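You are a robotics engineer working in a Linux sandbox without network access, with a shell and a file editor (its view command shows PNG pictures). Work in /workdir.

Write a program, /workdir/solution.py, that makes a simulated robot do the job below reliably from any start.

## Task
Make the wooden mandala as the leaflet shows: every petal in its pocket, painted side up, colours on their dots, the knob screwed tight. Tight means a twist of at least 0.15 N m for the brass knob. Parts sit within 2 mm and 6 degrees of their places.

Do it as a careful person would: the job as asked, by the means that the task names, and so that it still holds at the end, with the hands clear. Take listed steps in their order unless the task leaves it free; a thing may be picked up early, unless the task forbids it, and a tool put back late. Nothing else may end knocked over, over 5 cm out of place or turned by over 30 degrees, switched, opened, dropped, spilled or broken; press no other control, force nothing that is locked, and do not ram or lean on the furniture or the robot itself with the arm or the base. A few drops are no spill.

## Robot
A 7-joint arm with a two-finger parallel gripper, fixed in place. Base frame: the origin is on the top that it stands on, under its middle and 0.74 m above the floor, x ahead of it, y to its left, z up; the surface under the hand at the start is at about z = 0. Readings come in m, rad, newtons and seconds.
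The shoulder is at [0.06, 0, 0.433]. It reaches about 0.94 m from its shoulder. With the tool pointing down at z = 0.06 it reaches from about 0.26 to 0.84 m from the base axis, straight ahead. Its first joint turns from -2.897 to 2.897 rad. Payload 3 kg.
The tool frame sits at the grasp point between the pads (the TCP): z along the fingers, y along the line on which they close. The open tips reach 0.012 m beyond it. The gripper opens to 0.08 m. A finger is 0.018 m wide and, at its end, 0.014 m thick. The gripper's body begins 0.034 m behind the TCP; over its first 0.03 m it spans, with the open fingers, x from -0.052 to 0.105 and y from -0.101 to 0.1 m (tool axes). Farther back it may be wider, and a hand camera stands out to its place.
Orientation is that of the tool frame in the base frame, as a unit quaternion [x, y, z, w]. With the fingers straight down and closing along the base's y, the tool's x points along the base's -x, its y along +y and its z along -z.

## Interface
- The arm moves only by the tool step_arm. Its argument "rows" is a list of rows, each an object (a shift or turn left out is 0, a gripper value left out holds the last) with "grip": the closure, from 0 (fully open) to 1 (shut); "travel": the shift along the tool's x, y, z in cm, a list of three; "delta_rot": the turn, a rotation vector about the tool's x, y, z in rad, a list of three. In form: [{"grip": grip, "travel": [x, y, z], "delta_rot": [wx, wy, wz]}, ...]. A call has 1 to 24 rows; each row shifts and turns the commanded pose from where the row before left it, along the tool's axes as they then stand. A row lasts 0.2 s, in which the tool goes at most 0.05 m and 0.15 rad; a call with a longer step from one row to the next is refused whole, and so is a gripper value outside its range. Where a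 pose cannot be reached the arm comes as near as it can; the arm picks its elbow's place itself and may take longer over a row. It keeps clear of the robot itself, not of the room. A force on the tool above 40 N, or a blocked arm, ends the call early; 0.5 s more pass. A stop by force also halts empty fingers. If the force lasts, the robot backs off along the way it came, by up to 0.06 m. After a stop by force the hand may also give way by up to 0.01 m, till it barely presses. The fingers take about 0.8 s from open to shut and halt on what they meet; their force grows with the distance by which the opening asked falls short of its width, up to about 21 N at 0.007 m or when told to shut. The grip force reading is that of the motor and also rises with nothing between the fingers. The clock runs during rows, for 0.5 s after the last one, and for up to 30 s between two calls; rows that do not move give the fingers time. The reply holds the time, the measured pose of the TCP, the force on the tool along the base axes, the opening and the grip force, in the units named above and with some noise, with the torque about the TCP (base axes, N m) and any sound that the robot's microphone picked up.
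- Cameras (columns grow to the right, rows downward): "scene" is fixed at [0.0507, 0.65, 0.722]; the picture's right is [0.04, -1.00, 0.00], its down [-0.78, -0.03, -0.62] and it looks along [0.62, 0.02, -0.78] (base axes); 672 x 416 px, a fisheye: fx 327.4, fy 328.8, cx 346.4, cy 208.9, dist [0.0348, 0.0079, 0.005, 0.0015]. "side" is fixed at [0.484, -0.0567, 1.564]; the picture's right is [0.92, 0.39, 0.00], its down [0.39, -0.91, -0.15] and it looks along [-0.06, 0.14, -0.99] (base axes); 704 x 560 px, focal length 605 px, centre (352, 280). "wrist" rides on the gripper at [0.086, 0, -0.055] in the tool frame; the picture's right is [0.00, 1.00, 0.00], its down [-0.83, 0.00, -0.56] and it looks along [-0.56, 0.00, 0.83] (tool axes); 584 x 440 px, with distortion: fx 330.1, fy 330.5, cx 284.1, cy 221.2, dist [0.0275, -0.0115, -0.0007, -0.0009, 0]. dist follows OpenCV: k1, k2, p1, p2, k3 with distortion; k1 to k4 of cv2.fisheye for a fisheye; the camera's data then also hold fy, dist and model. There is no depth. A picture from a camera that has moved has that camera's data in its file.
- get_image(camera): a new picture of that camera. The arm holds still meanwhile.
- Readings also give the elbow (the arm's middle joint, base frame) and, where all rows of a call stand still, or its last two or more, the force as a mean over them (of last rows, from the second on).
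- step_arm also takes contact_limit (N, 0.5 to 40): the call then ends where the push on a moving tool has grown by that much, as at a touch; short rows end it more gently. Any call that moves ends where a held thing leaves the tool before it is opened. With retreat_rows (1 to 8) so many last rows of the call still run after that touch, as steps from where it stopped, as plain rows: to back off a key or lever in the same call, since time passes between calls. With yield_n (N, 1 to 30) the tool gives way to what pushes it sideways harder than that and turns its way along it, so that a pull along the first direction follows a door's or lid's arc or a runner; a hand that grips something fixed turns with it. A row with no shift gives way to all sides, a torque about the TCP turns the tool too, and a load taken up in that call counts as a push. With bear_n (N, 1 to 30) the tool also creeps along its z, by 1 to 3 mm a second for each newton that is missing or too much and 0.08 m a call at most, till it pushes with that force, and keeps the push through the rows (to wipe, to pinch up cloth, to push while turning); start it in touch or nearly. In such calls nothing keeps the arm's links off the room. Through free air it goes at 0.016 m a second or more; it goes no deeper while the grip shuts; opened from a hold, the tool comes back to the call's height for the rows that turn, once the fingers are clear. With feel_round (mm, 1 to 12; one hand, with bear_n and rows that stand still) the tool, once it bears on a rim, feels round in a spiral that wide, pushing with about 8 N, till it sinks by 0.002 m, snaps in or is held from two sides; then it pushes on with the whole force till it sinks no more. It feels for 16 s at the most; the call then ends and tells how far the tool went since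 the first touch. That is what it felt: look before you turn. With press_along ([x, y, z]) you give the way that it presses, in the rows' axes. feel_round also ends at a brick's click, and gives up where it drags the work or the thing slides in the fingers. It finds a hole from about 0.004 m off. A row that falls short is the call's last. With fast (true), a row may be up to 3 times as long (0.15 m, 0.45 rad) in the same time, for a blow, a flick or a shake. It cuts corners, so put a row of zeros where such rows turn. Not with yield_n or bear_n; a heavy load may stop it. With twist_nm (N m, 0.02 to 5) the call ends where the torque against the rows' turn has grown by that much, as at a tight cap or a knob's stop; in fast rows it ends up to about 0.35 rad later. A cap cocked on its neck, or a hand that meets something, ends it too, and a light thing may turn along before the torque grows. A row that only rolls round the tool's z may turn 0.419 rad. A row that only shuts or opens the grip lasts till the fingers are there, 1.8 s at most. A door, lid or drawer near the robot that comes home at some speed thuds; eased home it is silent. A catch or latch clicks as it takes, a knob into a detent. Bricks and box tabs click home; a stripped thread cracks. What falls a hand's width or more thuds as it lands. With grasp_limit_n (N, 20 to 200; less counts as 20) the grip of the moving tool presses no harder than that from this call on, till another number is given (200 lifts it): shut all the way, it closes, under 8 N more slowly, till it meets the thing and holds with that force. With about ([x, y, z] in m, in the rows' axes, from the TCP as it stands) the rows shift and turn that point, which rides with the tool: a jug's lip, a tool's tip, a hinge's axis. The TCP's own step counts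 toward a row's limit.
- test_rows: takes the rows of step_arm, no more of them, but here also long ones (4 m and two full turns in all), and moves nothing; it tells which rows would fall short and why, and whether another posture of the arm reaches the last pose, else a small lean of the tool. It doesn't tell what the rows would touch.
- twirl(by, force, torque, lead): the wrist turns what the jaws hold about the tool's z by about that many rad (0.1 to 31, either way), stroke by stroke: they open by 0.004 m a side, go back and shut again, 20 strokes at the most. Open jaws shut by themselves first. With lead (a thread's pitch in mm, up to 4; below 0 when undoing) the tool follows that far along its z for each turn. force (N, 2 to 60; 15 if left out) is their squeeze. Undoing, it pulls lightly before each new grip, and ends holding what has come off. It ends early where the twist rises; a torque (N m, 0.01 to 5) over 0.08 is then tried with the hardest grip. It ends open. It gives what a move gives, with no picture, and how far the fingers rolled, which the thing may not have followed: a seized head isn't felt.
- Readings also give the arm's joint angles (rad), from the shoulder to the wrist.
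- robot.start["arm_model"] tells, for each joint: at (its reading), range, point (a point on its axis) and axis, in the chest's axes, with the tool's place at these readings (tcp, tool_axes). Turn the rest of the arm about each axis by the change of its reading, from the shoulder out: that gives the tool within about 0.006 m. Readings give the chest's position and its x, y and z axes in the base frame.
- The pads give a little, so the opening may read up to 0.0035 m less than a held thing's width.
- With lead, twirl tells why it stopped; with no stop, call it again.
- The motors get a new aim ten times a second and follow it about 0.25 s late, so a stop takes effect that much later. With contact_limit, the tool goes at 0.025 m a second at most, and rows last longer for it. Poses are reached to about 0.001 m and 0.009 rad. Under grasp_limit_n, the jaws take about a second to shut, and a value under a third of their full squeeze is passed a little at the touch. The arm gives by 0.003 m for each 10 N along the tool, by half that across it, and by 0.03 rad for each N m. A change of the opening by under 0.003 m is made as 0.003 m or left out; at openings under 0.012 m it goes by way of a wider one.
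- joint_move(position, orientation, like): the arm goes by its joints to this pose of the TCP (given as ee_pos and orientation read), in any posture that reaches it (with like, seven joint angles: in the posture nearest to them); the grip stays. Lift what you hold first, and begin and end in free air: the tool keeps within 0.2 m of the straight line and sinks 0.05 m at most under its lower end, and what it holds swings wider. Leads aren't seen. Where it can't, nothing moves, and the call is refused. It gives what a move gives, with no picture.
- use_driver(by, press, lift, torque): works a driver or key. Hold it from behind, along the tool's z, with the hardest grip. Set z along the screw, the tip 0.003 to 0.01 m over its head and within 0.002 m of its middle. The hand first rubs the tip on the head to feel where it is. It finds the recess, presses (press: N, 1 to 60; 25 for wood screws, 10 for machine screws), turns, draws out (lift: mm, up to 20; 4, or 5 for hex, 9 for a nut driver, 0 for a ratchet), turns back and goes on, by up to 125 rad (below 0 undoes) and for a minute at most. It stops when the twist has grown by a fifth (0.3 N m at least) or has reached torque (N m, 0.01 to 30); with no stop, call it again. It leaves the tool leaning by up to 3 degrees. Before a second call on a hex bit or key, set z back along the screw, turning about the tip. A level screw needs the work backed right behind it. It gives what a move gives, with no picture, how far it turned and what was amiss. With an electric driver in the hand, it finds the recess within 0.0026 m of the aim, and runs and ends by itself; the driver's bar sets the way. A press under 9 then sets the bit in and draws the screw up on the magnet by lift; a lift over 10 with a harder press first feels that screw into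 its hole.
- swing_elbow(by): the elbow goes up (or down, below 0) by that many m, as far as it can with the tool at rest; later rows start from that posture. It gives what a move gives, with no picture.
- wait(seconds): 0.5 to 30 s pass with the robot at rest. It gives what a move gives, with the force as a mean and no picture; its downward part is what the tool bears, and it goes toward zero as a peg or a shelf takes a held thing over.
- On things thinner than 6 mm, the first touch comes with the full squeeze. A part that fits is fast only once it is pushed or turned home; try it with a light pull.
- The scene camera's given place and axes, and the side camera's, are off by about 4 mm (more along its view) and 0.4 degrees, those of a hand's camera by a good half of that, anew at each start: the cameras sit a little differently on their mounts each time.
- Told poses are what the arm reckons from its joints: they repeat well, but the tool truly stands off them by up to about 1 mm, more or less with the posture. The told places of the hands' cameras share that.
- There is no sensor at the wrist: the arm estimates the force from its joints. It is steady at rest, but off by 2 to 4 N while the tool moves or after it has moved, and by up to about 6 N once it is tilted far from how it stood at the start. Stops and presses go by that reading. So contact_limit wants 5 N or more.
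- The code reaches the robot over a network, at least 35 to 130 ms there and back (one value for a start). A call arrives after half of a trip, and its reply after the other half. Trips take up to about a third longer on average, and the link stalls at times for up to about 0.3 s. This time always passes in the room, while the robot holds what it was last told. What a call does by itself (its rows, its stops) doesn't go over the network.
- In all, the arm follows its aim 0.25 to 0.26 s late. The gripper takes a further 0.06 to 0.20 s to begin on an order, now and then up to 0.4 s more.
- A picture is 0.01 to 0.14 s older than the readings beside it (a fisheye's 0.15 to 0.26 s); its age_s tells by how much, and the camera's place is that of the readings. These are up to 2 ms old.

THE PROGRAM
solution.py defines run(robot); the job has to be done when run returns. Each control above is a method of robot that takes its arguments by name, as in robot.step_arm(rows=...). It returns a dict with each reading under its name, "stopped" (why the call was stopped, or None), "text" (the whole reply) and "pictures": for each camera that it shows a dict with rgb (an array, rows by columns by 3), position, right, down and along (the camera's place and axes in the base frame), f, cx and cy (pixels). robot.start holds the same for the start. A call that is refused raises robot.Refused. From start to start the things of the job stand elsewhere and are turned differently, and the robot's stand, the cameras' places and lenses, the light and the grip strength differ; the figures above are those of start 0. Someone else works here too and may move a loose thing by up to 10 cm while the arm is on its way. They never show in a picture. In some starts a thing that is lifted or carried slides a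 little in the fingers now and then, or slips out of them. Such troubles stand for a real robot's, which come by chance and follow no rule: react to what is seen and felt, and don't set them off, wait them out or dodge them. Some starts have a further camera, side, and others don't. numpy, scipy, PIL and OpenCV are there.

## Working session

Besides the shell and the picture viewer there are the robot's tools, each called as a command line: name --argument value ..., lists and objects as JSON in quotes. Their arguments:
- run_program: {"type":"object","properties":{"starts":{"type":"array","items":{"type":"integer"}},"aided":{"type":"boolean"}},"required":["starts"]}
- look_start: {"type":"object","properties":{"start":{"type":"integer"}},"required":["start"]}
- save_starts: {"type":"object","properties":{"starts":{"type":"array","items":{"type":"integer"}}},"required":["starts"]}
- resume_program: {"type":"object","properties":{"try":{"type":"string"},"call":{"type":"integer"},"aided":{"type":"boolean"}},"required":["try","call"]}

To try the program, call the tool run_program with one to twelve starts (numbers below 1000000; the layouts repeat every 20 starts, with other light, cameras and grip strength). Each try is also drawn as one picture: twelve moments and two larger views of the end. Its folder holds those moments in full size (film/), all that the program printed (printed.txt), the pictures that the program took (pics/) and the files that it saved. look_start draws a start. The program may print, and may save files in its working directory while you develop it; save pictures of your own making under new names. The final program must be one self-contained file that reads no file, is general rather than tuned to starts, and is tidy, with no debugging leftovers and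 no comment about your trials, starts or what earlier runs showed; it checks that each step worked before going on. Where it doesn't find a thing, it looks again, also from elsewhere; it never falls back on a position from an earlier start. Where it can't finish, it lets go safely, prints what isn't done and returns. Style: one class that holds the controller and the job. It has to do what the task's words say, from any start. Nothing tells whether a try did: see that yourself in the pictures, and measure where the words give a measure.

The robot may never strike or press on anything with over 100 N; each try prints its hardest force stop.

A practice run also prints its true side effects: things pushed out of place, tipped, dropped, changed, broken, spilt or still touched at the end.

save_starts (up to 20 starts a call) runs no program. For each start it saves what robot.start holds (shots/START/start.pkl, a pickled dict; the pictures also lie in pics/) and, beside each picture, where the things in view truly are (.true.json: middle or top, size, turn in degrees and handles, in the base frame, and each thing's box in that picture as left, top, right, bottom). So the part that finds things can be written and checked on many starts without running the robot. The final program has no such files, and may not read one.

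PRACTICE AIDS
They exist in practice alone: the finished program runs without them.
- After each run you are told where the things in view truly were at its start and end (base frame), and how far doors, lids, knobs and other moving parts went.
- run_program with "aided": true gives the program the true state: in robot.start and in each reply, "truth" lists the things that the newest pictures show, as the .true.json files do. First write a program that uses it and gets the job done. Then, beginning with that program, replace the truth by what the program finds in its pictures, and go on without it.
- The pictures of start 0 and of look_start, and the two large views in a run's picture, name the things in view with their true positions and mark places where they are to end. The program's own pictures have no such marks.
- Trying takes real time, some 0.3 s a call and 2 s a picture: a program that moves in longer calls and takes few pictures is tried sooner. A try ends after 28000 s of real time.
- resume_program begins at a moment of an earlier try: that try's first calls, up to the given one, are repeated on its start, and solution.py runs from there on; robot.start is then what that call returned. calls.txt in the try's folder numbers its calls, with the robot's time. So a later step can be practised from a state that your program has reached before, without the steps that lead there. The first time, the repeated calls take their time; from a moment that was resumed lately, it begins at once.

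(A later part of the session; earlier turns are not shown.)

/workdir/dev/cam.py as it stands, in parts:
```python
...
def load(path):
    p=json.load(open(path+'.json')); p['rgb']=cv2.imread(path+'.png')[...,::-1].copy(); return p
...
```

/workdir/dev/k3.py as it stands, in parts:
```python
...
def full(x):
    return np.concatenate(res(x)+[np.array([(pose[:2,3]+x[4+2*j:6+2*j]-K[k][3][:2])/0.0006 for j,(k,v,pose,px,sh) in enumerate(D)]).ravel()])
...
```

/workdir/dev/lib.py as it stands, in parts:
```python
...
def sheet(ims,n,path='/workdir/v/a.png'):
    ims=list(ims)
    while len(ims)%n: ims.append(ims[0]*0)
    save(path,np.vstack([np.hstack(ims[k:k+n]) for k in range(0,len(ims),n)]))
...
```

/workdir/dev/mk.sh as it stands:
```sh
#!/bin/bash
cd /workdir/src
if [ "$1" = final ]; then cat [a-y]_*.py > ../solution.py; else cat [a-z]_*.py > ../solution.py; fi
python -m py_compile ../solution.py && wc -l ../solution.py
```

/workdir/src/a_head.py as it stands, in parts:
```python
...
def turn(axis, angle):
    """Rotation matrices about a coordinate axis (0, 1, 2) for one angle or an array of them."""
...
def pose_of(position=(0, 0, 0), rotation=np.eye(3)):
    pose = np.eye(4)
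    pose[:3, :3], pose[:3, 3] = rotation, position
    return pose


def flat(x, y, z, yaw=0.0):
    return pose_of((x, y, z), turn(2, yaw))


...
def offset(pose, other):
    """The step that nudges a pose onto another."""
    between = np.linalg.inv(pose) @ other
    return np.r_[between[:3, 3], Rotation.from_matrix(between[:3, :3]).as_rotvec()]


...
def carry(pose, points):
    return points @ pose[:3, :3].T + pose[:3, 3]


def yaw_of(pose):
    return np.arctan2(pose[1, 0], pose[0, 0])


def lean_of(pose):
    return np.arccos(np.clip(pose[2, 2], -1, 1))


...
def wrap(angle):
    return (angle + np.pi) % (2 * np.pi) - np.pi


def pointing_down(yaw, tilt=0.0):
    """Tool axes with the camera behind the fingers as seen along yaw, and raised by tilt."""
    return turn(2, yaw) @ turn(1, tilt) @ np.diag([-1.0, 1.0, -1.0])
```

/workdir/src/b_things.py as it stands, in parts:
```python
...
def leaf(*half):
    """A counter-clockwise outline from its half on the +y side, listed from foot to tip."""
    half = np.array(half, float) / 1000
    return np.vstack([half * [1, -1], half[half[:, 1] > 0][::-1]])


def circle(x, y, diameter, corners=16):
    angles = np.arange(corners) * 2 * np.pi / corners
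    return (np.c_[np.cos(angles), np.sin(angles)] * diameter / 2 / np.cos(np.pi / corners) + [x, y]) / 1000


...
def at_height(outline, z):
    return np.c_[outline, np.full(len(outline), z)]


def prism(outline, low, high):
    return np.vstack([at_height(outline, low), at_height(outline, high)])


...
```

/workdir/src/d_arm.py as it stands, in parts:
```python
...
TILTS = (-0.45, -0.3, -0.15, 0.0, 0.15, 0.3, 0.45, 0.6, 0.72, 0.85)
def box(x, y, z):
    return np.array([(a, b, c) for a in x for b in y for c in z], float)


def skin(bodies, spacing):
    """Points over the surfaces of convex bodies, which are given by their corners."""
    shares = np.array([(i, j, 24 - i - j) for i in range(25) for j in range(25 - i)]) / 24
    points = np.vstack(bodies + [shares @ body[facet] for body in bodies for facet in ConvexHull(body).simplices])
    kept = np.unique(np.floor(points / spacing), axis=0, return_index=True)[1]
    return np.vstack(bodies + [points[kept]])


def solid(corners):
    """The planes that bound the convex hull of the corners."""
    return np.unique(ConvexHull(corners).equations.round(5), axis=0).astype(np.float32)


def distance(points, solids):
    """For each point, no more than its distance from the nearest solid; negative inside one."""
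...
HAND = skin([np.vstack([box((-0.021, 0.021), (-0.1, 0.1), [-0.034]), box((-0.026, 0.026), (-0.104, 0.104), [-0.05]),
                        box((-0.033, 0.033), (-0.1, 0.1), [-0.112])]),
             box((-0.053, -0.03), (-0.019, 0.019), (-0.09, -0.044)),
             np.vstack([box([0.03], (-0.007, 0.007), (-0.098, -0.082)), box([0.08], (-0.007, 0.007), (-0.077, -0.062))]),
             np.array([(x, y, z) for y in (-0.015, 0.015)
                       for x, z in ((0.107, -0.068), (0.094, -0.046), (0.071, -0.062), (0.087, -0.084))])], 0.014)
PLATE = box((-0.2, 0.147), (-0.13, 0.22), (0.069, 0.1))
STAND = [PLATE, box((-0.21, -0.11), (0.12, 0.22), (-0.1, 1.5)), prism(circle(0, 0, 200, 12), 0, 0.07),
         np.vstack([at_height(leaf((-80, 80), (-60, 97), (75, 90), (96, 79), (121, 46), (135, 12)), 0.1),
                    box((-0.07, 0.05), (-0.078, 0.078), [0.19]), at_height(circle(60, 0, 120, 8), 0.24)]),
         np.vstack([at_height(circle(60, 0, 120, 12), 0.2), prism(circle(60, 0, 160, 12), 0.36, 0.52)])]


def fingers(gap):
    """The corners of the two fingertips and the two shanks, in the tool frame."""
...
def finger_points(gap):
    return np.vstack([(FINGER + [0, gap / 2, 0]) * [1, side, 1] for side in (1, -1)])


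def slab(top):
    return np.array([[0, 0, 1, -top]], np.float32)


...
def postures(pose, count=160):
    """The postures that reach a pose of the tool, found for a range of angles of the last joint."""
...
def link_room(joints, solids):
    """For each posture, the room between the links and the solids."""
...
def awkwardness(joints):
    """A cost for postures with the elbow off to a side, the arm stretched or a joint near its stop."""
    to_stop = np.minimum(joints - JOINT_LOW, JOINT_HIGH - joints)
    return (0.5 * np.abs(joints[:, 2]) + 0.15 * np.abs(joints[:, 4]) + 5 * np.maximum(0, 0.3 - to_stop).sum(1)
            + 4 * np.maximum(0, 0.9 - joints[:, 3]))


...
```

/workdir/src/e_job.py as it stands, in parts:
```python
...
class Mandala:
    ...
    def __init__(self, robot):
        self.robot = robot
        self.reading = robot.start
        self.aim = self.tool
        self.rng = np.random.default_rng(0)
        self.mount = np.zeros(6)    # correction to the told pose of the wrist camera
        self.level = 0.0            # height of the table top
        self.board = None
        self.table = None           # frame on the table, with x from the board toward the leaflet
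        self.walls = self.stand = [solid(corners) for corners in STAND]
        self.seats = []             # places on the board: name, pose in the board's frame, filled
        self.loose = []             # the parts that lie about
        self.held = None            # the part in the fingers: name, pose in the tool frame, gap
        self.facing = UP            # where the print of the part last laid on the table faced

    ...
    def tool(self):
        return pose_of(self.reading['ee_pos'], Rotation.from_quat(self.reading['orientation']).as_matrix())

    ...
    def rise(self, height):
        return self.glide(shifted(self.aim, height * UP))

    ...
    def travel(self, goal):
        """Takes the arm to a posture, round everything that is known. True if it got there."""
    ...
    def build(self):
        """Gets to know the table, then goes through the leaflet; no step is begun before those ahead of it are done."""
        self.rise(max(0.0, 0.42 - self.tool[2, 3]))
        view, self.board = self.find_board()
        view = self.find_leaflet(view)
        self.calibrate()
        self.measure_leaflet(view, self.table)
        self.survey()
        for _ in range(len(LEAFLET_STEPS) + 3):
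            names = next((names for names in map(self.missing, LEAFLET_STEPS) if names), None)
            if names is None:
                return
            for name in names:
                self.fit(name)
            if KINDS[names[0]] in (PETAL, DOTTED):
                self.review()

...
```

```bash
cd /workdir; sed -i "s/if KINDS\[names\[0\]\] in (PETAL, DOTTED):/if names[0] not in ('disc', 'knob'):/" src/e_job.py; for s in 118 102; do echo == $s; awk '/> fit purple/{f=1} f' runs/029_start$s/trace.txt | grep -v "^ *fit \|pic \|note_parts" | head -42 | sed 's/  */ /g' | cut -c1-250; done
```

```text
== 118
> fit purple @222.5
 > locate purple @222.5
 - travel [ 0.015 0.489 -0.041 2.672 -0.006 0.878 -0.025] = True cpu 0.1
 - look_at [ 0.182 -0.011 0.01 ] 0.19 = view cpu 0.1
 < locate = {name=purple pose=<186.9 -15.4 -0.0 y-55.8 l0.0> exact=True misses=0} cpu 0.8
 - next_step {name=purple pose=<186.9 -15.4 -0.0 y-55.8 l0.0> exact=True misses=0} = None cpu 0.1
 > relay {name=purple pose=<186.9 -15.4 -0.0 y-55.8 l0.0> exact=True misses=0} @226.6
 > pick_up {name=purple pose=<186.9 -15.4 -0.0 y-55.8 l0.0> exact=True misses=0} {cost=4.295 grip=<-3.9 1.3 17.5 y-146.2 l138.7> width=0.04449 opening=0.05749 pose=<154.1 -291.1 2.0 y-100.8 l0.0> rise=[0. 0. 0.052] fall=[0. 0. 0.052]} @226.6
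 REFUSED joint_move it found no way there; nothing moved
 REFUSED joint_move it found no way there; nothing moved
 REFUSED joint_move it found no way there; nothing moved
 - feel_to <191.9 -9.3 89.8 y160.1 l137.9> = False cpu 0.0
 REFUSED joint_move it found no way there; nothing moved
 REFUSED joint_move it found no way there; nothing moved
 REFUSED joint_move it found no way there; nothing moved
 - feel_to <198.5 -7.6 109.2 y162.7 l136.8> = False cpu 0.0
 REFUSED joint_move it found no way there; nothing moved
 REFUSED joint_move it found no way there; nothing moved
 REFUSED joint_move it found no way there; nothing moved
 - feel_to <194.8 -8.3 102.1 y160.6 l137.7> = False cpu 0.0
 - travel [-0.12 0.483 -0.007 2.925 0.387 0.468 -0.155] = False cpu 0.1
 < pick_up = False cpu 0.1
 < relay = None cpu 1.2
 > locate purple @243.8
 < locate = {name=purple pose=<186.9 -15.4 -0.0 y-55.8 l0.0> exact=True misses=0} cpu 0.0
 - next_step {name=purple pose=<186.9 -15.4 -0.0 y-55.8 l0.0> exact=True misses=0} = None cpu 0.1
 > relay {name=purple pose=<186.9 -15.4 -0.0 y-55.8 l0.0> exact=True misses=0} @243.8
 > pick_up {name=purple pose=<186.9 -15.4 -0.0 y-55.8 l0.0> exact=True misses=0} {cost=4.451 grip=<-0.8 -0.4 17.5 y-101.2 l138.7> width=0.06115 opening=0.07415 pose=<154.1 -291.1 2.0 y-145.8 l0.0> rise=[0. 0. 0.052] fall=[0. 0. 0.052]} @243.8
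 REFUSED joint_move it found no way there; nothing moved
 REFUSED joint_move it found no way there; nothing moved
 REFUSED joint_move it found no way there; nothing moved
 - feel_to <187.0 -20.0 110.2 y-178.9 l135.7> = False cpu 0.0
 REFUSED joint_move it found no way there; nothing moved
 REFUSED joint_move it found no way there; nothing moved
 REFUSED joint_move it found no way there; nothing moved
 - feel_to <186.9 -25.7 118.1 y-175.3 l135.6> = False cpu 0.0
 REFUSED joint_move it found no way there; nothing moved
 REFUSED joint_move it found no way there; nothing moved
 REFUSED joint_move it found no way there; nothing moved
 - feel_to <188.0 -27.7 117.7 y-169.1 l136.1> = False cpu 0.0
 - travel [-0.239 0.5 0.141 2.899 -0.791 0.557 0.349] = False cpu 0.1
 < pick_up = False cpu 0.1
== 102
> fit purple @207.6
 > locate purple @207.6
 - travel [-0.411 0.484 0.096 2.699 0.168 0.85 0.048] = True cpu 0.1
 - look_at [0.186 0.005 0.01 ] 0.19 = view cpu 0.1
 < locate = {name=purple pose=<184.6 -0.2 -0.0 y-107.5 l0.0> exact=True misses=0} cpu 0.6
 - next_step {name=purple pose=<184.6 -0.2 -0.0 y-107.5 l0.0> exact=True misses=0} = None cpu 0.0
 > relay {name=purple pose=<184.6 -0.2 -0.0 y-107.5 l0.0> exact=True misses=0} @211.8
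 > pick_up {name=purple pose=<184.6 -0.2 -0.0 y-107.5 l0.0> exact=True misses=0} {cost=3.941 grip=<-0.2 -0.2 17.5 y-93.5 l138.7> width=0.06089 opening=0.07389 pose=<368.1 24.1 2.0 y-62.5 l0.0> rise=[0. 0. 0.052] fall=[0. 0. 0.052]} @211.8
 REFUSED joint_move it found no way there; nothing moved
 REFUSED joint_move it found no way there; nothing moved
 REFUSED joint_move it found no way there; nothing moved
 - feel_to <189.7 2.0 89.7 y158.4 l137.5> = False cpu 0.0
 REFUSED joint_move it found no way there; nothing moved
 REFUSED joint_move it found no way there; nothing moved
 REFUSED joint_move it found no way there; nothing moved
 - feel_to <198.4 3.1 109.3 y157.2 l135.9> = False cpu 0.0
 REFUSED joint_move it found no way there; nothing moved
 REFUSED joint_move it found no way there; nothing moved
 REFUSED joint_move it found no way there; nothing moved
 - feel_to <193.7 3.5 102.1 y158.2 l137.1> = False cpu 0.0
 - travel [ 0.123 0.494 -0.107 2.912 0.635 0.515 -0.299] = False cpu 0.1
 < pick_up = False cpu 0.1
 < relay = None cpu 0.9
 > locate purple @231.5
 < locate = {name=purple pose=<184.6 -0.2 -0.0 y-107.5 l0.0> exact=True misses=0} cpu 0.0
 - next_step {name=purple pose=<184.6 -0.2 -0.0 y-107.5 l0.0> exact=True misses=0} = None cpu 0.0
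 > relay {name=purple pose=<184.6 -0.2 -0.0 y-107.5 l0.0> exact=True misses=0} @231.5
 > pick_up {name=purple pose=<184.6 -0.2 -0.0 y-107.5 l0.0> exact=True misses=0} {cost=4.653 grip=<-2.1 0.4 17.5 y-63.5 l138.7> width=0.05843 opening=0.07143 pose=<368.1 24.1 2.0 y-62.5 l0.0> rise=[0. 0. 0.052] fall=[0. 0. 0.052]} @231.5
 REFUSED joint_move it found no way there; nothing moved
 REFUSED joint_move it found no way there; nothing moved
 REFUSED joint_move it found no way there; nothing moved
 - feel_to <195.4 1.3 125.1 y159.7 l136.4> = False cpu 0.0
 REFUSED joint_move it found no way there; nothing moved
 REFUSED joint_move it found no way there; nothing moved
 REFUSED joint_move it found no way there; nothing moved
 - feel_to <190.1 -12.2 115.4 y174.8 l136.9> = False cpu 0.0
 REFUSED joint_move it found no way there; nothing moved
 REFUSED joint_move it found no way there; nothing moved
 REFUSED joint_move it found no way there; nothing moved
 - feel_to <189.5 -12.6 119.4 y178.2 l137.3> = False cpu 0.0
 - travel [ 0.007 0.481 0.013 2.93 -0.22 0.456 0.097] = False cpu 0.1
 < pick_up = False cpu 0.1
```

```bash
cd /workdir; dev/mk.sh; grep -h "REFUSED" runs/0[012]*_start*/trace.txt | sed 's/^ *//' | cut -c1-150 | sort | uniq -c | sort -rn | head; grep -c REFUSED runs/029*/trace.txt; grep -h "> pick_up" runs/0[012]*_start{18,2,22,42,118,102}/trace.txt 2>/dev/null| grep "purple" | sed 's/  */ /g' | cut -c1-190 | sort | uniq | head -30; cat > dev/EXP.py <<'E'
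def experiment(job, r):
    job.rise(max(0.0, 0.42 - job.tool[2, 3]))
    job.table = flat(1,0,0); job.board = flat(0.6,0.5,0)
    print(job.travel(np.array([0.015,0.489,-0.041,2.672,-0.006,0.878,-0.025])), job.tool)
    for x, z, tilt in ((0.187,0.07,0.72),(0.187,0.0175,0.72),(0.187,0.0175,0.6),(0.187,0.0175,0.85),(0.22,0.07,0.72),(0.21,0.04,0.85)):
        goal = pose_of((x,-0.015,z), pointing_down(np.pi, tilt))
        st = offset(job.tool, goal)
        t = r.r.test_rows(rows=[{'travel': (100*st[:3]).tolist(), 'delta_rot': st[3:].tolist()}])
        print(x, z, tilt, t['text'][:700])
E
```

```text
1787 ../solution.py
    533 REFUSED joint_move it found no way there; nothing moved
runs/029_start102/trace.txt:21
runs/029_start105/trace.txt:1
runs/029_start111/trace.txt:14
runs/029_start113/trace.txt:4
runs/029_start114/trace.txt:0
runs/029_start115/trace.txt:0
runs/029_start116/trace.txt:0
runs/029_start117/trace.txt:0
runs/029_start118/trace.txt:406
runs/029_start119/trace.txt:1
 > pick_up {name=purple pose=<179.2 -2.0 0.0 y175.8 l0.0> exact=True misses=0} {cost=3.427 grip=<-7.0 0.0 22.2 y-0.0 l138.7> width=0.0412 opening=0.0542 pose=<467.5 -179.4 17.0 y12.9 l0.0> r
 > pick_up {name=purple pose=<179.3 -1.5 0.0 y175.8 l0.0> exact=True misses=0} {cost=87.57 grip=<-5.2 0.5 22.2 y24.0 l138.7> width=0.04207 opening=0.05507 pose=<467.3 -179.5 17.0 y12.9 l0.0>
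 > pick_up {name=purple pose=<179.3 -1.6 -0.0 y175.8 l0.0> exact=True misses=0} {cost=37.57 grip=<-5.2 0.5 22.2 y24.0 l138.7> width=0.04207 opening=0.05507 pose=<467.6 -179.4 17.1 y12.8 l0.0
 > pick_up {name=purple pose=<179.3 -1.8 0.0 y175.9 l0.0> exact=True misses=0} {cost=19.31 grip=<-7.0 0.0 22.2 y-0.0 l138.7> width=0.0412 opening=0.0542 pose=<467.4 -179.5 17.0 y12.8 l0.0> r
 > pick_up {name=purple pose=<179.4 -1.7 -0.0 y175.8 l0.0> exact=True misses=0} {cost=19.57 grip=<-5.2 0.5 22.2 y24.0 l138.7> width=0.04207 opening=0.05507 pose=<467.4 -179.5 17.0 y12.8 l0.0
 > pick_up {name=purple pose=<179.4 -1.7 -0.0 y175.8 l0.0> exact=True misses=0} {cost=63.3 grip=<-7.0 0.0 22.2 y-0.0 l138.7> width=0.0412 opening=0.0542 pose=<467.4 -179.6 16.9 y12.8 l0.0> r
 > pick_up {name=purple pose=<179.4 -1.7 -0.0 y175.8 l0.0> exact=True misses=0} {cost=7.563 grip=<-5.2 0.5 22.2 y24.0 l138.7> width=0.04207 opening=0.05507 pose=<467.5 -179.4 17.0 y12.9 l0.0
 > pick_up {name=purple pose=<179.4 -1.7 -0.0 y175.8 l0.0> exact=True misses=0} {cost=93.3 grip=<-7.0 0.0 22.2 y-0.0 l138.7> width=0.0412 opening=0.0542 pose=<467.3 -179.5 17.0 y12.9 l0.0> r
 > pick_up {name=purple pose=<179.4 -1.8 -0.0 y175.8 l0.0> exact=True misses=0} {cost=27.58 grip=<-5.2 0.5 22.2 y24.0 l138.7> width=0.04207 opening=0.05507 pose=<467.6 -179.4 17.1 y12.8 l0.0
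 > pick_up {name=purple pose=<179.4 -1.8 -0.0 y175.8 l0.0> exact=True misses=0} {cost=35.56 grip=<-5.2 0.5 22.2 y24.0 l138.7> width=0.04207 opening=0.05507 pose=<467.6 -179.4 17.1 y12.8 l0.0
 > pick_up {name=purple pose=<179.4 -1.8 -0.0 y175.9 l0.0> exact=True misses=0} {cost=23.3 grip=<-7.0 0.0 22.2 y-0.0 l138.7> width=0.0412 opening=0.0542 pose=<467.4 -179.5 17.0 y12.8 l0.0> r
 > pick_up {name=purple pose=<179.4 -1.8 -0.0 y175.9 l0.0> exact=True misses=0} {cost=31.3 grip=<-7.0 0.0 22.2 y-0.0 l138.7> width=0.0412 opening=0.0542 pose=<467.6 -179.4 17.1 y12.8 l0.0> r
 > pick_up {name=purple pose=<179.4 -1.8 -0.0 y175.9 l0.0> exact=True misses=0} {cost=85.57 grip=<-5.2 0.5 22.2 y24.0 l138.7> width=0.04207 opening=0.05507 pose=<467.3 -179.5 17.0 y12.9 l0.0
 > pick_up {name=purple pose=<179.4 -1.8 0.0 y175.9 l0.0> exact=True misses=0} {cost=13.3 grip=<-7.0 0.0 22.2 y-0.0 l138.7> width=0.0412 opening=0.0542 pose=<467.5 -179.4 17.0 y12.9 l0.0> ri
 > pick_up {name=purple pose=<179.4 -1.8 0.0 y175.9 l0.0> exact=True misses=0} {cost=43.57 grip=<-5.2 0.5 22.2 y24.0 l138.7> width=0.04207 opening=0.05507 pose=<467.6 -179.8 16.8 y12.9 l0.0>
 > pick_up {name=purple pose=<179.4 -1.8 0.0 y175.9 l0.0> exact=True misses=0} {cost=7.302 grip=<-7.0 0.0 22.2 y-0.0 l138.7> width=0.0412 opening=0.0542 pose=<467.5 -179.4 17.0 y12.9 l0.0> r
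 > pick_up {name=purple pose=<179.4 -1.9 -0.0 y175.8 l0.0> exact=True misses=0} {cost=35.3 grip=<-7.0 0.0 22.2 y-0.0 l138.7> width=0.0412 opening=0.0542 pose=<467.6 -179.4 17.1 y12.8 l0.0> r
 > pick_up {name=purple pose=<179.4 -1.9 0.0 y175.9 l0.0> exact=True misses=0} {cost=5.298 grip=<-7.0 0.0 22.2 y-0.0 l138.7> width=0.0412 opening=0.0542 pose=<467.5 -179.4 17.0 y12.9 l0.0> r
 > pick_up {name=purple pose=<179.5 -1.5 -0.0 y175.9 l0.0> exact=True misses=0} {cost=67.3 grip=<-7.0 0.0 22.2 y-0.0 l138.7> width=0.0412 opening=0.0542 pose=<467.4 -179.6 16.9 y12.8 l0.0> r
 > pick_up {name=purple pose=<179.5 -1.6 -0.0 y175.9 l0.0> exact=True misses=0} {cost=33.3 grip=<-7.0 0.0 22.2 y-0.0 l138.7> width=0.0412 opening=0.0542 pose=<467.6 -179.4 17.1 y12.8 l0.0> r
 > pick_up {name=purple pose=<179.5 -1.6 -0.0 y175.9 l0.0> exact=True misses=0} {cost=53.3 grip=<-7.0 0.0 22.2 y-0.0 l138.7> width=0.0412 opening=0.0542 pose=<467.6 -179.8 16.8 y12.9 l0.0> r
 > pick_up {name=purple pose=<179.5 -1.6 -0.0 y175.9 l0.0> exact=True misses=0} {cost=73.3 grip=<-7.0 0.0 22.2 y-0.0 l138.7> width=0.0412 opening=0.0542 pose=<467.5 -179.7 16.8 y12.8 l0.0> r
 > pick_up {name=purple pose=<179.5 -1.6 -0.0 y175.9 l0.0> exact=True misses=0} {cost=87.3 grip=<-7.0 0.0 22.2 y-0.0 l138.7> width=0.0412 opening=0.0542 pose=<467.3 -179.5 17.0 y12.9 l0.0> r
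 > pick_up {name=purple pose=<179.5 -1.6 -0.0 y175.9 l0.0> exact=True misses=0} {cost=95.3 grip=<-7.0 0.0 22.2 y-0.0 l138.7> width=0.0412 opening=0.0542 pose=<467.3 -179.5 17.0 y12.9 l0.0> r
 > pick_up {name=purple pose=<179.5 -1.7 -0.0 y175.8 l0.0> exact=True misses=0} {cost=33.56 grip=<-5.2 0.5 22.2 y24.0 l138.7> width=0.04207 opening=0.05507 pose=<467.6 -179.4 17.1 y12.8 l0.0
 > pick_up {name=purple pose=<179.5 -1.7 -0.0 y175.8 l0.0> exact=True misses=0} {cost=89.3 grip=<-7.0 0.0 22.2 y-0.0 l138.7> width=0.0412 opening=0.0542 pose=<467.3 -179.5 17.0 y12.9 l0.0> r
 > pick_up {name=purple pose=<179.5 -1.7 -0.0 y175.8 l0.0> exact=True misses=0} {cost=89.56 grip=<-5.2 0.5 22.2 y24.0 l138.7> width=0.04207 opening=0.05507 pose=<467.3 -179.5 17.0 y12.9 l0.0
 > pick_up {name=purple pose=<179.5 -1.8 -0.0 y175.8 l0.0> exact=True misses=0} {cost=65.3 grip=<-7.0 0.0 22.2 y-0.0 l138.7> width=0.0412 opening=0.0542 pose=<467.4 -179.6 16.9 y12.8 l0.0> r
 > pick_up {name=purple pose=<179.5 -1.8 -0.0 y175.9 l0.0> exact=True misses=0} {cost=51.3 grip=<-7.0 0.0 22.2 y-0.0 l138.7> width=0.0412 opening=0.0542 pose=<467.6 -179.8 16.8 y12.9 l0.0> r
 > pick_up {name=purple pose=<179.5 -1.8 -0.0 y175.9 l0.0> exact=True misses=0} {cost=55.29 grip=<-7.0 0.0 22.2 y-0.0 l138.7> width=0.0412 opening=0.0542 pose=<467.6 -179.8 16.8 y12.9 l0.0> 
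```

run_program --starts '[102]' --aided true

```text
start 102: the program ran to its end; ended at 6 s after 8 calls; force stops 0; side effects: none; picture: runs/030_start102/film.png
truly, at the start (base frame, m): red petal middle [0.374, 0.018, 0.008], turned -143.0 degrees; orange petal middle [0.013, -0.203, 0.008], turned -134.0 degrees; yellow petal middle [0.654, -0.11, 0.008], turned -102.0 degrees; green petal middle [0.181, -0.288, 0.008], turned -65.0 degrees; blue petal middle [0.715, -0.45, 0.008], turned -115.0 degrees; purple petal middle [0.185, 0.0, 0.008], turned -108.0 degrees; pink petal middle [0.743, -0.13, 0.008], turned 13.0 degrees; dotted petal middle [0.716, 0.017, 0.01], turned -4.0 degrees; dotted petal middle [0.161, -0.13, 0.01], turned -52.0 degrees; dotted petal middle [0.848, -0.155, 0.01], turned -16.0 degrees; dotted petal middle [0.101, -0.221, 0.01], turned 133.0 degrees; dotted petal middle [0.846, -0.283, 0.01], turned -128.0 degrees; dotted petal middle [0.002, -0.441, 0.01], turned -86.0 degrees; dotted petal middle [0.565, -0.217, 0.01], turned -29.0 degrees; scalloped disc middle [-0.051, -0.308, 0.006], turned -161.0 degrees; brass knob middle [0.091, -0.456, 0.009], turned 141.0 degrees
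truly, at the end (base frame, m): red petal middle [0.374, 0.018, 0.008], turned -143.0 degrees; orange petal middle [0.013, -0.203, 0.008], turned -134.0 degrees; yellow petal middle [0.654, -0.11, 0.008], turned -102.0 degrees; green petal middle [0.181, -0.288, 0.008], turned -65.0 degrees; blue petal middle [0.715, -0.45, 0.008], turned -115.0 degrees; purple petal middle [0.185, 0.0, 0.008], turned -108.0 degrees; pink petal middle [0.743, -0.13, 0.008], turned 13.0 degrees; dotted petal middle [0.716, 0.017, 0.01], turned -4.0 degrees; dotted petal middle [0.161, -0.13, 0.01], turned -52.0 degrees; dotted petal middle [0.848, -0.155, 0.01], turned -16.0 degrees; dotted petal middle [0.101, -0.221, 0.01], turned 133.0 degrees; dotted petal middle [0.846, -0.283, 0.01], turned -128.0 degrees; dotted petal middle [0.002, -0.441, 0.01], turned -86.0 degrees; dotted petal middle [0.565, -0.217, 0.01], turned -29.0 degrees; scalloped disc middle [-0.051, -0.308, 0.006], turned -161.0 degrees; brass knob middle [0.091, -0.456, 0.009], turned 141.0 degrees
True [[-0.6233 -0.0009 -0.7819  0.2494]
 [ 0.0009  1.     -0.0018 -0.0115]
 [ 0.7819 -0.0018 -0.6233  0.0897]
 [ 0.      0.      0.      1.    ]]
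0.187 0.07 0.72 would fall short: row 1 (row 1: the arm would meet the robot's body; short by 0.041 m and 1.955 rad; no clear posture reaches the last pose from here)
0.187 0.0175 0.72 would fall short: row 1 (row 1: the arm would meet the robot's body; short by 0.06 m and 1.972 rad; no clear posture reaches the last pose from here)
0.187 0.0175 0.6 would fall short: row 1 (row 1: the arm would meet the robot's body; short by 0.059 m and 1.937 rad; no clear posture reaches the last pose from here)
0.187 0.0175 0.85 would fall short: row 1 (row 1: the arm would meet the robot's body; short by 0.061 m and 2.007 rad; no clear posture reaches the last pose from here)
0.22 0.07 0.72 would fall short: row 1 (row 1: the arm would meet the robot's body; short by 0.021 m and 1.815 rad; no clear posture reaches the last pose from here)
0.21 0.04 0.85 would fall short: row 1 (row 1: the arm would meet the robot's body; short by 0.038 m and 1.885 rad; no clear posture reaches the last pose from here)
```

```bash
cd /workdir; cat > dev/EXP.py <<'E'
def experiment(job, r):
    job.rise(max(0.0, 0.42 - job.tool[2, 3]))
    job.table = flat(1,0,0); job.board = flat(0.6,0.5,0)
    rng = np.random.default_rng(1); out = []
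    for bearing in (0.0, -0.7, 0.9, -1.4, 1.5):
        ahead = turn(2, bearing) @ [1, 0, 0]
        home = pose_of(np.array([0.06, 0, 0.16]) + 0.33 * ahead, pointing_down(bearing, 0.5))
        J = postures(home); print(job.travel(J[awkwardness(J).argmin()]))
        n = 0
        while n < (500 if bearing == 0 else 220):
            b = bearing + rng.uniform(-.4, .4); rad = rng.uniform(0.1, 0.3)
            goal = pose_of(np.array([0.06, 0, rng.choice([0.02, 0.02, 0.045, 0.07, rng.uniform(.02, .15)])]) + rad * (turn(2, b) @ [1, 0, 0]), pointing_down(b + rng.normal(0, .6), rng.choice(TILTS[3:])))
            d = distance(carry(goal, np.vstack([HAND, finger_points(0.06)])), job.stand).min()
            if not -0.005 < d < 0.04 or carry(goal, HAND)[:, 2].min() < 0.003: continue
            J = postures(goal)
            if not len(J) or link_room(J, job.stand + [slab(0.02)]).max() < 0.004: continue
            st = offset(job.tool, goal); n += 1
            t = r.r.test_rows(rows=[{'travel': (100*st[:3]).tolist(), 'delta_rot': st[3:].tolist()}])
            out.append((goal, t['text']))
    _pickle.dump(out, open('probe.pkl', 'wb'))
E
```

```text
(no output)
```

run_program --starts '[102]' --aided true

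```text
start 102: the program ran to its end; ended at 233 s after 1388 calls; force stops 0; side effects: none; picture: runs/031_start102/film.png
truly, at the start (base frame, m): red petal middle [0.374, 0.018, 0.008], turned -143.0 degrees; orange petal middle [0.013, -0.203, 0.008], turned -134.0 degrees; yellow petal middle [0.654, -0.11, 0.008], turned -102.0 degrees; green petal middle [0.181, -0.288, 0.008], turned -65.0 degrees; blue petal middle [0.715, -0.45, 0.008], turned -115.0 degrees; purple petal middle [0.185, 0.0, 0.008], turned -108.0 degrees; pink petal middle [0.743, -0.13, 0.008], turned 13.0 degrees; dotted petal middle [0.716, 0.017, 0.01], turned -4.0 degrees; dotted petal middle [0.161, -0.13, 0.01], turned -52.0 degrees; dotted petal middle [0.848, -0.155, 0.01], turned -16.0 degrees; dotted petal middle [0.101, -0.221, 0.01], turned 133.0 degrees; dotted petal middle [0.846, -0.283, 0.01], turned -128.0 degrees; dotted petal middle [0.002, -0.441, 0.01], turned -86.0 degrees; dotted petal middle [0.565, -0.217, 0.01], turned -29.0 degrees; scalloped disc middle [-0.051, -0.308, 0.006], turned -161.0 degrees; brass knob middle [0.091, -0.456, 0.009], turned 141.0 degrees
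truly, at the end (base frame, m): red petal middle [0.374, 0.018, 0.008], turned -143.0 degrees; orange petal middle [0.013, -0.203, 0.008], turned -134.0 degrees; yellow petal middle [0.654, -0.11, 0.008], turned -102.0 degrees; green petal middle [0.181, -0.288, 0.008], turned -65.0 degrees; blue petal middle [0.715, -0.45, 0.008], turned -115.0 degrees; purple petal middle [0.185, 0.0, 0.008], turned -108.0 degrees; pink petal middle [0.743, -0.13, 0.008], turned 13.0 degrees; dotted petal middle [0.716, 0.017, 0.01], turned -4.0 degrees; dotted petal middle [0.161, -0.13, 0.01], turned -52.0 degrees; dotted petal middle [0.848, -0.155, 0.01], turned -16.0 degrees; dotted petal middle [0.101, -0.221, 0.01], turned 133.0 degrees; dotted petal middle [0.846, -0.283, 0.01], turned -128.0 degrees; dotted petal middle [0.002, -0.441, 0.01], turned -86.0 degrees; dotted petal middle [0.565, -0.217, 0.01], turned -29.0 degrees; scalloped disc middle [-0.051, -0.308, 0.006], turned -161.0 degrees; brass knob middle [0.091, -0.456, 0.009], turned 141.0 degrees
True
True
True
True
True
```

```bash
cd /workdir; mv dev/EXP.py dev/EXP_probe.py; cp runs/031_start102/probe.pkl dev/; cat > dev/b1.py <<'E'
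from lib import *
import re,collections
P=pickle.load(open('probe.pkl','rb'))
c=collections.Counter(re.sub(r'-?\d+\.?\d*','#',t)[:200] for g,t in P)
for k,v in c.most_common(12): print(v,k)
stand=[solid(s) for s in STAND]
bad=np.array(['no clear posture' in t or 'lean' in t for g,t in P]); ok=np.array(['fall short' not in t for g,t in P])
D=np.array([[distance(carry(g,np.vstack([HAND,finger_points(.06)])),[s]).min() for s in stand] for g,t in P])
W=np.array([distance(carry(g,np.vstack([HAND,finger_points(.06)])),stand).argmin() for g,t in P])
d=D.min(1)
for lo in np.arange(-.005,.04,.003):
    m=(d>=lo)&(d<lo+.003); print(f'{lo*1e3:.0f} n {m.sum()} ok {ok[m].sum()} other {(~ok&~bad)[m].sum()} bad {bad[m].sum()}', np.bincount(D[m&~ok].argmin(1),minlength=5))
E
cd dev; python b1.py
```

```text
1106 every row is in reach
215 would fall short: row # (row #: the arm would meet the robot's body; short by # m and # rad; no clear posture reaches the last pose from here; it does with the tool turned by [#, #, #] rad about the b
19 would fall short: row # (row #: the arm would meet the robot's body; short by # m and # rad; no clear posture reaches the last pose from here)
15 would fall short: row # (row #: joint # at its end (# is at the shoulder); short by # m and # rad; no clear posture reaches the last pose from here; it does with the tool turned by [#, #, #] rad about
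9 would fall short: row # (row #: joint # at its end (# is at the shoulder); short by # m and # rad; another posture of the arm reaches the last pose)
6 would fall short: row # (row #: joint #, # at its end (# is at the shoulder); short by # m and # rad; no clear posture reaches the last pose from here; it does with the tool turned by [#, #, #] rad ab
5 would fall short: row # (row #: joint # at its end (# is at the shoulder); short by # m and # rad; no clear posture reaches the last pose from here)
5 would fall short: row # (row #: the arm would meet the robot's body; short by # m and # rad; another posture of the arm reaches the last pose)
-5 n 100 ok 22 other 1 bad 77 [57  0  0 19  2]
-2 n 89 ok 36 other 1 bad 52 [37  0  0 15  1]
1 n 144 ok 95 other 2 bad 47 [32  0  0 16  1]
4 n 105 ok 81 other 0 bad 24 [10  0  0 11  3]
7 n 97 ok 77 other 0 bad 20 [ 6  0  0 12  2]
10 n 120 ok 100 other 2 bad 18 [ 6  0  0 12  2]
13 n 104 ok 97 other 0 bad 7 [2 0 0 5 0]
16 n 92 ok 87 other 1 bad 4 [4 0 0 1 0]
19 n 96 ok 94 other 0 bad 2 [0 0 0 2 0]
22 n 81 ok 78 other 1 bad 2 [1 0 0 2 0]
25 n 82 ok 77 other 2 bad 3 [1 0 0 3 1]
28 n 94 ok 90 other 0 bad 4 [1 0 0 3 0]
31 n 57 ok 55 other 2 bad 0 [0 0 0 1 1]
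34 n 64 ok 62 other 2 bad 0 [1 0 0 0 1]
37 n 55 ok 55 other 0 bad 0 [0 0 0 0 0]
```

```bash
cd /workdir; cat > dev/b2.py <<'E'
from lib import *
P=[(g,t) for g,t in pickle.load(open('probe.pkl','rb')) if 'joint' not in t and 'another' not in t]
stand=[solid(s) for s in STAND]
bad=np.array(['meet' in t for g,t in P])
H=[np.vstack([box((-0.021, 0.021), (-0.1, 0.1), [-0.034]), box((-0.026, 0.026), (-0.104, 0.104), [-0.05]), box((-0.033, 0.033), (-0.1, 0.1), [-0.112])]),
             box((-0.053, -0.03), (-0.019, 0.019), (-0.09, -0.044)),
             np.vstack([box([0.03], (-0.007, 0.007), (-0.098, -0.082)), box([0.08], (-0.007, 0.007), (-0.077, -0.062))]),
             np.array([(x, y, z) for y in (-0.015, 0.015) for x, z in ((0.107, -0.068), (0.094, -0.046), (0.071, -0.062), (0.087, -0.084))])]
H=[skin([h],.007) for h in H]+[finger_points(.08)]
names=[f'{a}-{b}' for a in ('body','back','arm','cam','fing') for b in ('plate','post','foot','base','link1')]+['links']
D=np.array([[distance(carry(g,h),[s]).min() for h in H for s in stand]+[link_room(postures(g),stand).max()] for g,t in P])
m=np.full(D.shape[1],-1.)
def loss(m):
    p=(D<m).any(1); return 2*(bad&~p).sum()+(p&~bad).sum()
for it in range(5):
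    for j in np.argsort([-((D[:,j]<.01)&bad).sum() for j in range(len(m))]):
        c=[]
        for v in [-1]+list(np.arange(-.006,.05,.001)): mm=m.copy(); mm[j]=v; c.append((loss(mm),v))
        m[j]=min(c)[1]
p=(D<m).any(1); print({n:round(v*1e3) for n,v in zip(names,m) if v>-1},'missed',(bad&~p).sum(),'false',(p&~bad).sum(),'bad',bad.sum())
for (g,t),d,b,q in zip(P,D,bad,p):
    if b and not q: print(np.round(g[:3,3]*1e3),f'y{np.degrees(wrap(yaw_of(g)+np.pi)):.0f} t{np.pi-lean_of(g):.2f}',[(names[j],round(d[j]*1e3)) for j in np.argsort(d)[:3]],t[t.index('short by'):][:32])
E
cd dev; python b2.py | cut -c1-220 | head -40
```

```text
{'body-plate': -4, 'body-post': -2, 'body-base': 13, 'body-link1': 34, 'back-plate': 17, 'cam-plate': 0, 'cam-base': 19, 'cam-link1': 42, 'fing-plate': 1} missed 12 false 62 bad 234
[227.  39.  45.] y37 t0.30 [('body-plate', 10), ('cam-plate', 17), ('cam-base', 21)] short by 0.009 m and 0.035 rad; 
[249.  13.  70.] y-20 t0.15 [('cam-plate', 30), ('cam-base', 31), ('arm-plate', 43)] short by 0.004 m and 0.017 rad; 
[202.   4.  20.] y-37 t0.60 [('body-plate', -1), ('cam-plate', 11), ('cam-base', 20)] short by 0.003 m and 0.0 rad; no
[210.  61.  20.] y37 t0.45 [('body-plate', 0), ('cam-plate', 3), ('cam-base', 22)] short by 0.005 m and 0.017 rad; 
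[239.  20.  45.] y-3 t0.30 [('cam-plate', 17), ('cam-base', 24), ('arm-plate', 34)] short by 0.006 m and 0.0 rad; no
[212. -61.  45.] y-39 t0.45 [('body-plate', 3), ('fing-plate', 24), ('cam-base', 26)] short by 0.007 m and 0.0 rad; no
[ 149. -125.   70.] y-67 t0.72 [('fing-plate', 2), ('body-plate', 7), ('links', 29)] short by 0.009 m and 0.017 rad; 
[ 137. -109.   59.] y-37 t0.85 [('body-plate', -4), ('fing-plate', 9), ('links', 23)] short by 0.006 m and 0.017 rad; 
[265. 182.  20.] y111 t0.85 [('body-plate', -4), ('links', 32), ('fing-plate', 39)] short by 0.01 m and 0.07 rad; no
[159.  78.  45.] y6 t0.85 [('fing-plate', 9), ('body-plate', 14), ('cam-base', 22)] short by 0.007 m and 0.035 rad; 
[ 136. -238.   20.] y-82 t0.00 [('cam-plate', 0), ('arm-plate', 28), ('cam-base', 51)] short by 0.005 m and 0.017 rad; 
[150. 190. 118.] y65 t0.60 [('fing-plate', 3), ('back-plate', 30), ('body-plate', 35)] short by 0.005 m and 0.017 rad; 
```

```bash
cd /workdir; cat > dev/b3.py <<'E'
exec(open('b2.py').read().split('m=np.full')[0])
im=np.full((700,1500,3),255,np.uint8)
plate=D[:,[0,5,10,15,20]].min(1)
for (g,t),b,pl,d in zip(P,bad,plate,D):
    if pl<0.004: continue
    col=(255,0,0) if b else (0,160,0)
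    c=carry(g,np.array([.09,0,-.065])); r=np.hypot(c[0]-.06,c[1])
    if d[[3,4]].min()>0.035 or not b:
        cv2.circle(im,(int(r*2500),int(690-c[2]*2400)),3,col,-1)
        if 0.1<c[2]<.2: cv2.circle(im,(int(1000+c[1]*2000),int(600-c[0]*2000)),3,col,-1)
for k in range(0,30,2): cv2.putText(im,str(k),(int(k*25),695),0,.4,(0,0,0)); cv2.putText(im,str(k),(0,int(690-k*24)),0,.4,(0,0,0)); cv2.putText(im,str(k),(1450,int(600-k*20)),0,.4,(0,0,0))
cv2.polylines(im,[np.array([(1000+y*2000,600-x*2000) for x,y in leaf((-80, 80), (-60, 97), (75, 90), (96, 79), (121, 46), (135, 12))],np.int32)],True,(0,0,0))
sheet([im],1)
E
cd dev; python b3.py
```

```text
(no output)
```

View /workdir/v/a.png

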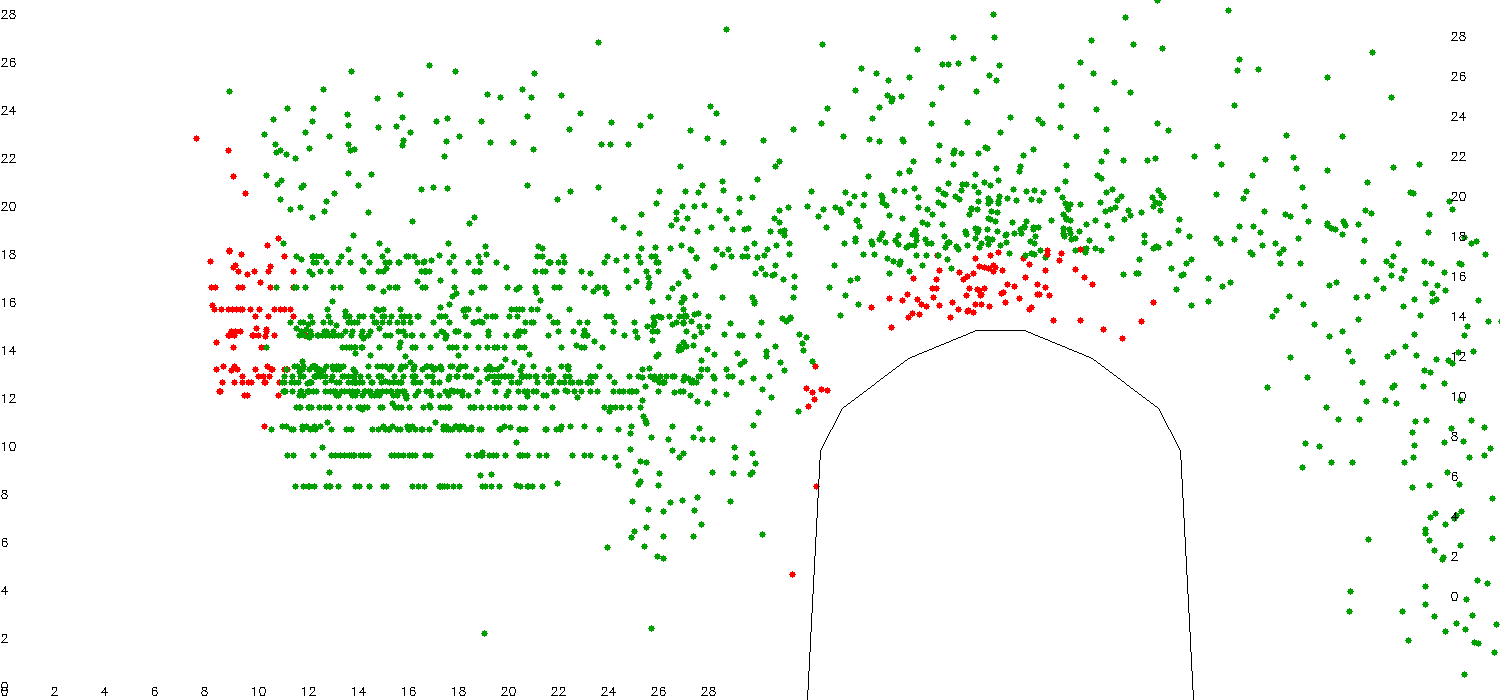

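```bash
cd /workdir; cat > dev/b4.py <<'E'
from lib import *
P=[(g,t) for g,t in pickle.load(open('probe.pkl','rb')) if 'joint' not in t and 'another' not in t]
bad=np.array(['meet' in t for g,t in P])
pts=np.array([carry(g,np.vstack([HAND,finger_points(.07)])) for g,t in P])
old=distance(pts,[solid(s) for s in STAND]).min(1)
res=[]
for r1 in (82,86,89,92,95):
  for z1 in (.15,.17,.19,.21):
    for r2 in (66,72,78,84):
      body=np.vstack([prism(circle(60,0,2*r1,20),.1,z1),at_height(circle(60,0,2*r2,20),.24)])
      d=np.minimum(old,distance(pts,[solid(body)]).min(1)); p=d<.003
      res.append((3*(bad&~p).sum()+(p&~bad&(old>.003)).sum(),(bad&~p).sum(),(p&~bad&(old>.003)).sum(),r1,z1,r2))
for r in sorted(res)[:6]: print(r)
_,_,_,r1,z1,r2=min(res)
body=np.vstack([prism(circle(60,0,2*r1,20),.1,z1),at_height(circle(60,0,2*r2,20),.24)])
d=np.minimum(old,distance(pts,[solid(body)]).min(1))
for (g,t),dd,b,o,p in zip(P,d,bad,old,pts):
    if b and dd>.003: print(np.round(g[:3,3]*1e3),f'y{np.degrees(wrap(yaw_of(g)+np.pi)):.0f} t{np.pi-lean_of(g):.2f} d {dd*1e3:.0f} plate {distance(p,[solid(PLATE)]).min()*1e3:.0f}',np.round(carry(np.linalg.inv(g),p[distance(p,[solid(PLATE)]).argmin()])*1e3),t[t.index('short by'):][:32])
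E
cd dev; python b4.py | cut -c1-220 | head -40
```

```text
(np.int64(37), np.int64(6), np.int64(19), 92, 0.19, 66)
(np.int64(38), np.int64(6), np.int64(20), 92, 0.19, 72)
(np.int64(39), np.int64(6), np.int64(21), 92, 0.19, 78)
(np.int64(41), np.int64(6), np.int64(23), 92, 0.19, 84)
(np.int64(42), np.int64(6), np.int64(24), 92, 0.21, 66)
(np.int64(42), np.int64(8), np.int64(18), 92, 0.17, 66)
[226.  11.  70.] y-15 t0.45 d 6 plate 50 [  21. -100.  -34.] short by 0.004 m and 0.0 rad; no
[239. -33.  70.] y-2 t0.30 d 6 plate 42 [ 94. -15. -46.] short by 0.004 m and 0.0 rad; no
[249.  13.  70.] y-20 t0.15 d 7 plate 30 [ 94. -15. -46.] short by 0.004 m and 0.017 rad; 
[180.  31.  70.] y9 t0.85 d 4 plate 10 [ 9. 50. 12.] short by 0.009 m and 0.017 rad; 
[239.  20.  45.] y-3 t0.30 d 5 plate 17 [ 94. -15. -46.] short by 0.006 m and 0.0 rad; no
[150. 190. 118.] y65 t0.60 d 3 plate 3 [-9. 35. 12.] short by 0.005 m and 0.017 rad; 
```

```bash
cd /workdir; python - <<'E'
def sub(f,a,b,n=1):
    s=open(f).read(); assert s.count(a)==n,(f,a,s.count(a)); open(f,'w').write(s.replace(a,b))
V,A,J,H,Z='src/c_vision.py','src/d_arm.py','src/e_job.py','src/a_head.py','src/z_debug.py'
sub(A,'''prism(circle(60, 0, 160, 12), 0.36, 0.52)])]
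''','''prism(circle(60, 0, 160, 12), 0.36, 0.52)])]
# The arm will not bring the hand into this column round its first joint.
GUARDED = np.vstack([prism(circle(60, 0, 190, 20), 0.1, 0.19), at_height(circle(60, 0, 150, 20), 0.24)])
''')
sub(J,"[solid(corners) for corners in STAND]","[solid(corners) for corners in STAND + [GUARDED]]")
E
cd dev; (timeout 560 python p1.py 0 1 2 3 4 5 6 7 8 9 > o1.txt 2>&1 &) ; timeout 560 python p1.py 10 11 12 13 14 15 16 17 18 19 | cut -c1-330; sleep 5; cut -c1-330 o1.txt
```

```text
10 47s yel 0.30 | ora 0.15 | dot RELAY 0.15 > 0.00
11 117s gre 0.72 | yel 0.45 | ora 0.15 | pur RELAY 0.72 > 0.00 | blu RELAY 0.00 > 0.15
12 80s gre 0.60 | yel 0.45 | pin 0.45 | blu 0.72 | dot 0.30 | dot RELAY 0.60 > 0.00
13 97s red RELAY 0.60 > 0.00 | blu 0.15 | dot 0.15 | dot 0.30 | dis 0.45
14 59s gre 0.30 | pur 0.85 | dot RELAY 0.00 > 0.00 | dot 0.30
15 80s gre 0.15 | yel 0.15 | blu RELAY 0.00 > 0.00 | dot 0.72 | dot 0.45
0 58s blu 0.15 | dot 0.60 | dot RELAY 0.60 > 0.00 | dis 0.15
1 91s gre 0.15 | blu 0.15 | dot 0.85
2 88s gre 0.15 | ora 0.60 | pur RELAY 0.45 NOWAY2 > 0.00 | blu 0.45 | dot 0.72 | dot 0.30 | dot RELAY 0.60 > 0.00 | dot 0.30 | dis 0.15 | kno RELAY 0.30 > 0.00
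3 69s dot 0.72
4 44s pin 0.45 | blu 0.45 | dot 0.15
5 104s yel RELAY 0.85 > 0.00 | ora 0.30 | pur 0.72 | blu 0.15 | dot 0.72 | dis 0.30
6 97s gre 0.30 | ora 0.15 | blu RELAY 0.85 > 0.72 | dot 0.15 | dot 0.45 | dot 0.45
```

```bash
cd /workdir/dev; pkill -f p1.py; export OMP_NUM_THREADS=1 OPENBLAS_NUM_THREADS=1; (timeout 560 python p1.py 7 8 9 2 > o1.txt 2>&1 &) ; timeout 560 python p1.py 16 17 18 19 | cut -c1-330; sleep 15; cut -c1-330 o1.txt; uptime
```

```text
16 28s gre 0.15 | red 0.45 | pur RELAY 0.72 > 0.00 | dot 0.72 | dot 0.15
17 29s pur 0.85 | dot RELAY 0.60 > 0.00 | dot 0.15 | dot 0.30 | dis 0.30
18 28s pur IMPOSSIBLE[ 0.186 -0.015] | dot 0.30
19 18s gre RELAY 0.15 > 0.00 | pur 0.85 | dot 0.72 | dot 0.30 | kno RELAY 0.15 > 0.00
7 31s gre 0.15 | red RELAY 0.00 > 0.00 | pur RELAY 0.72 > 0.00 | dot 0.72 | kno RELAY 0.45 > 0.00
8 30s ora 0.15 | red 0.15 | blu 0.15 | dot 0.30 | dot RELAY 0.72 > 0.00 | dot 0.15
9 22s pur 0.15 | kno RELAY 0.15 > 0.00
2 25s gre 0.15 | ora 0.60 | pur RELAY 0.45 NOWAY2 > 0.00 | blu 0.45 | dot 0.72 | dot 0.30 | dot RELAY 0.60 > 0.00 | dot 0.30 | dis 0.15 | kno RELAY 0.30 > 0.00
 22:58:55 up  8:50,  0 users,  load average: 1.82, 2.81, 1.92
```

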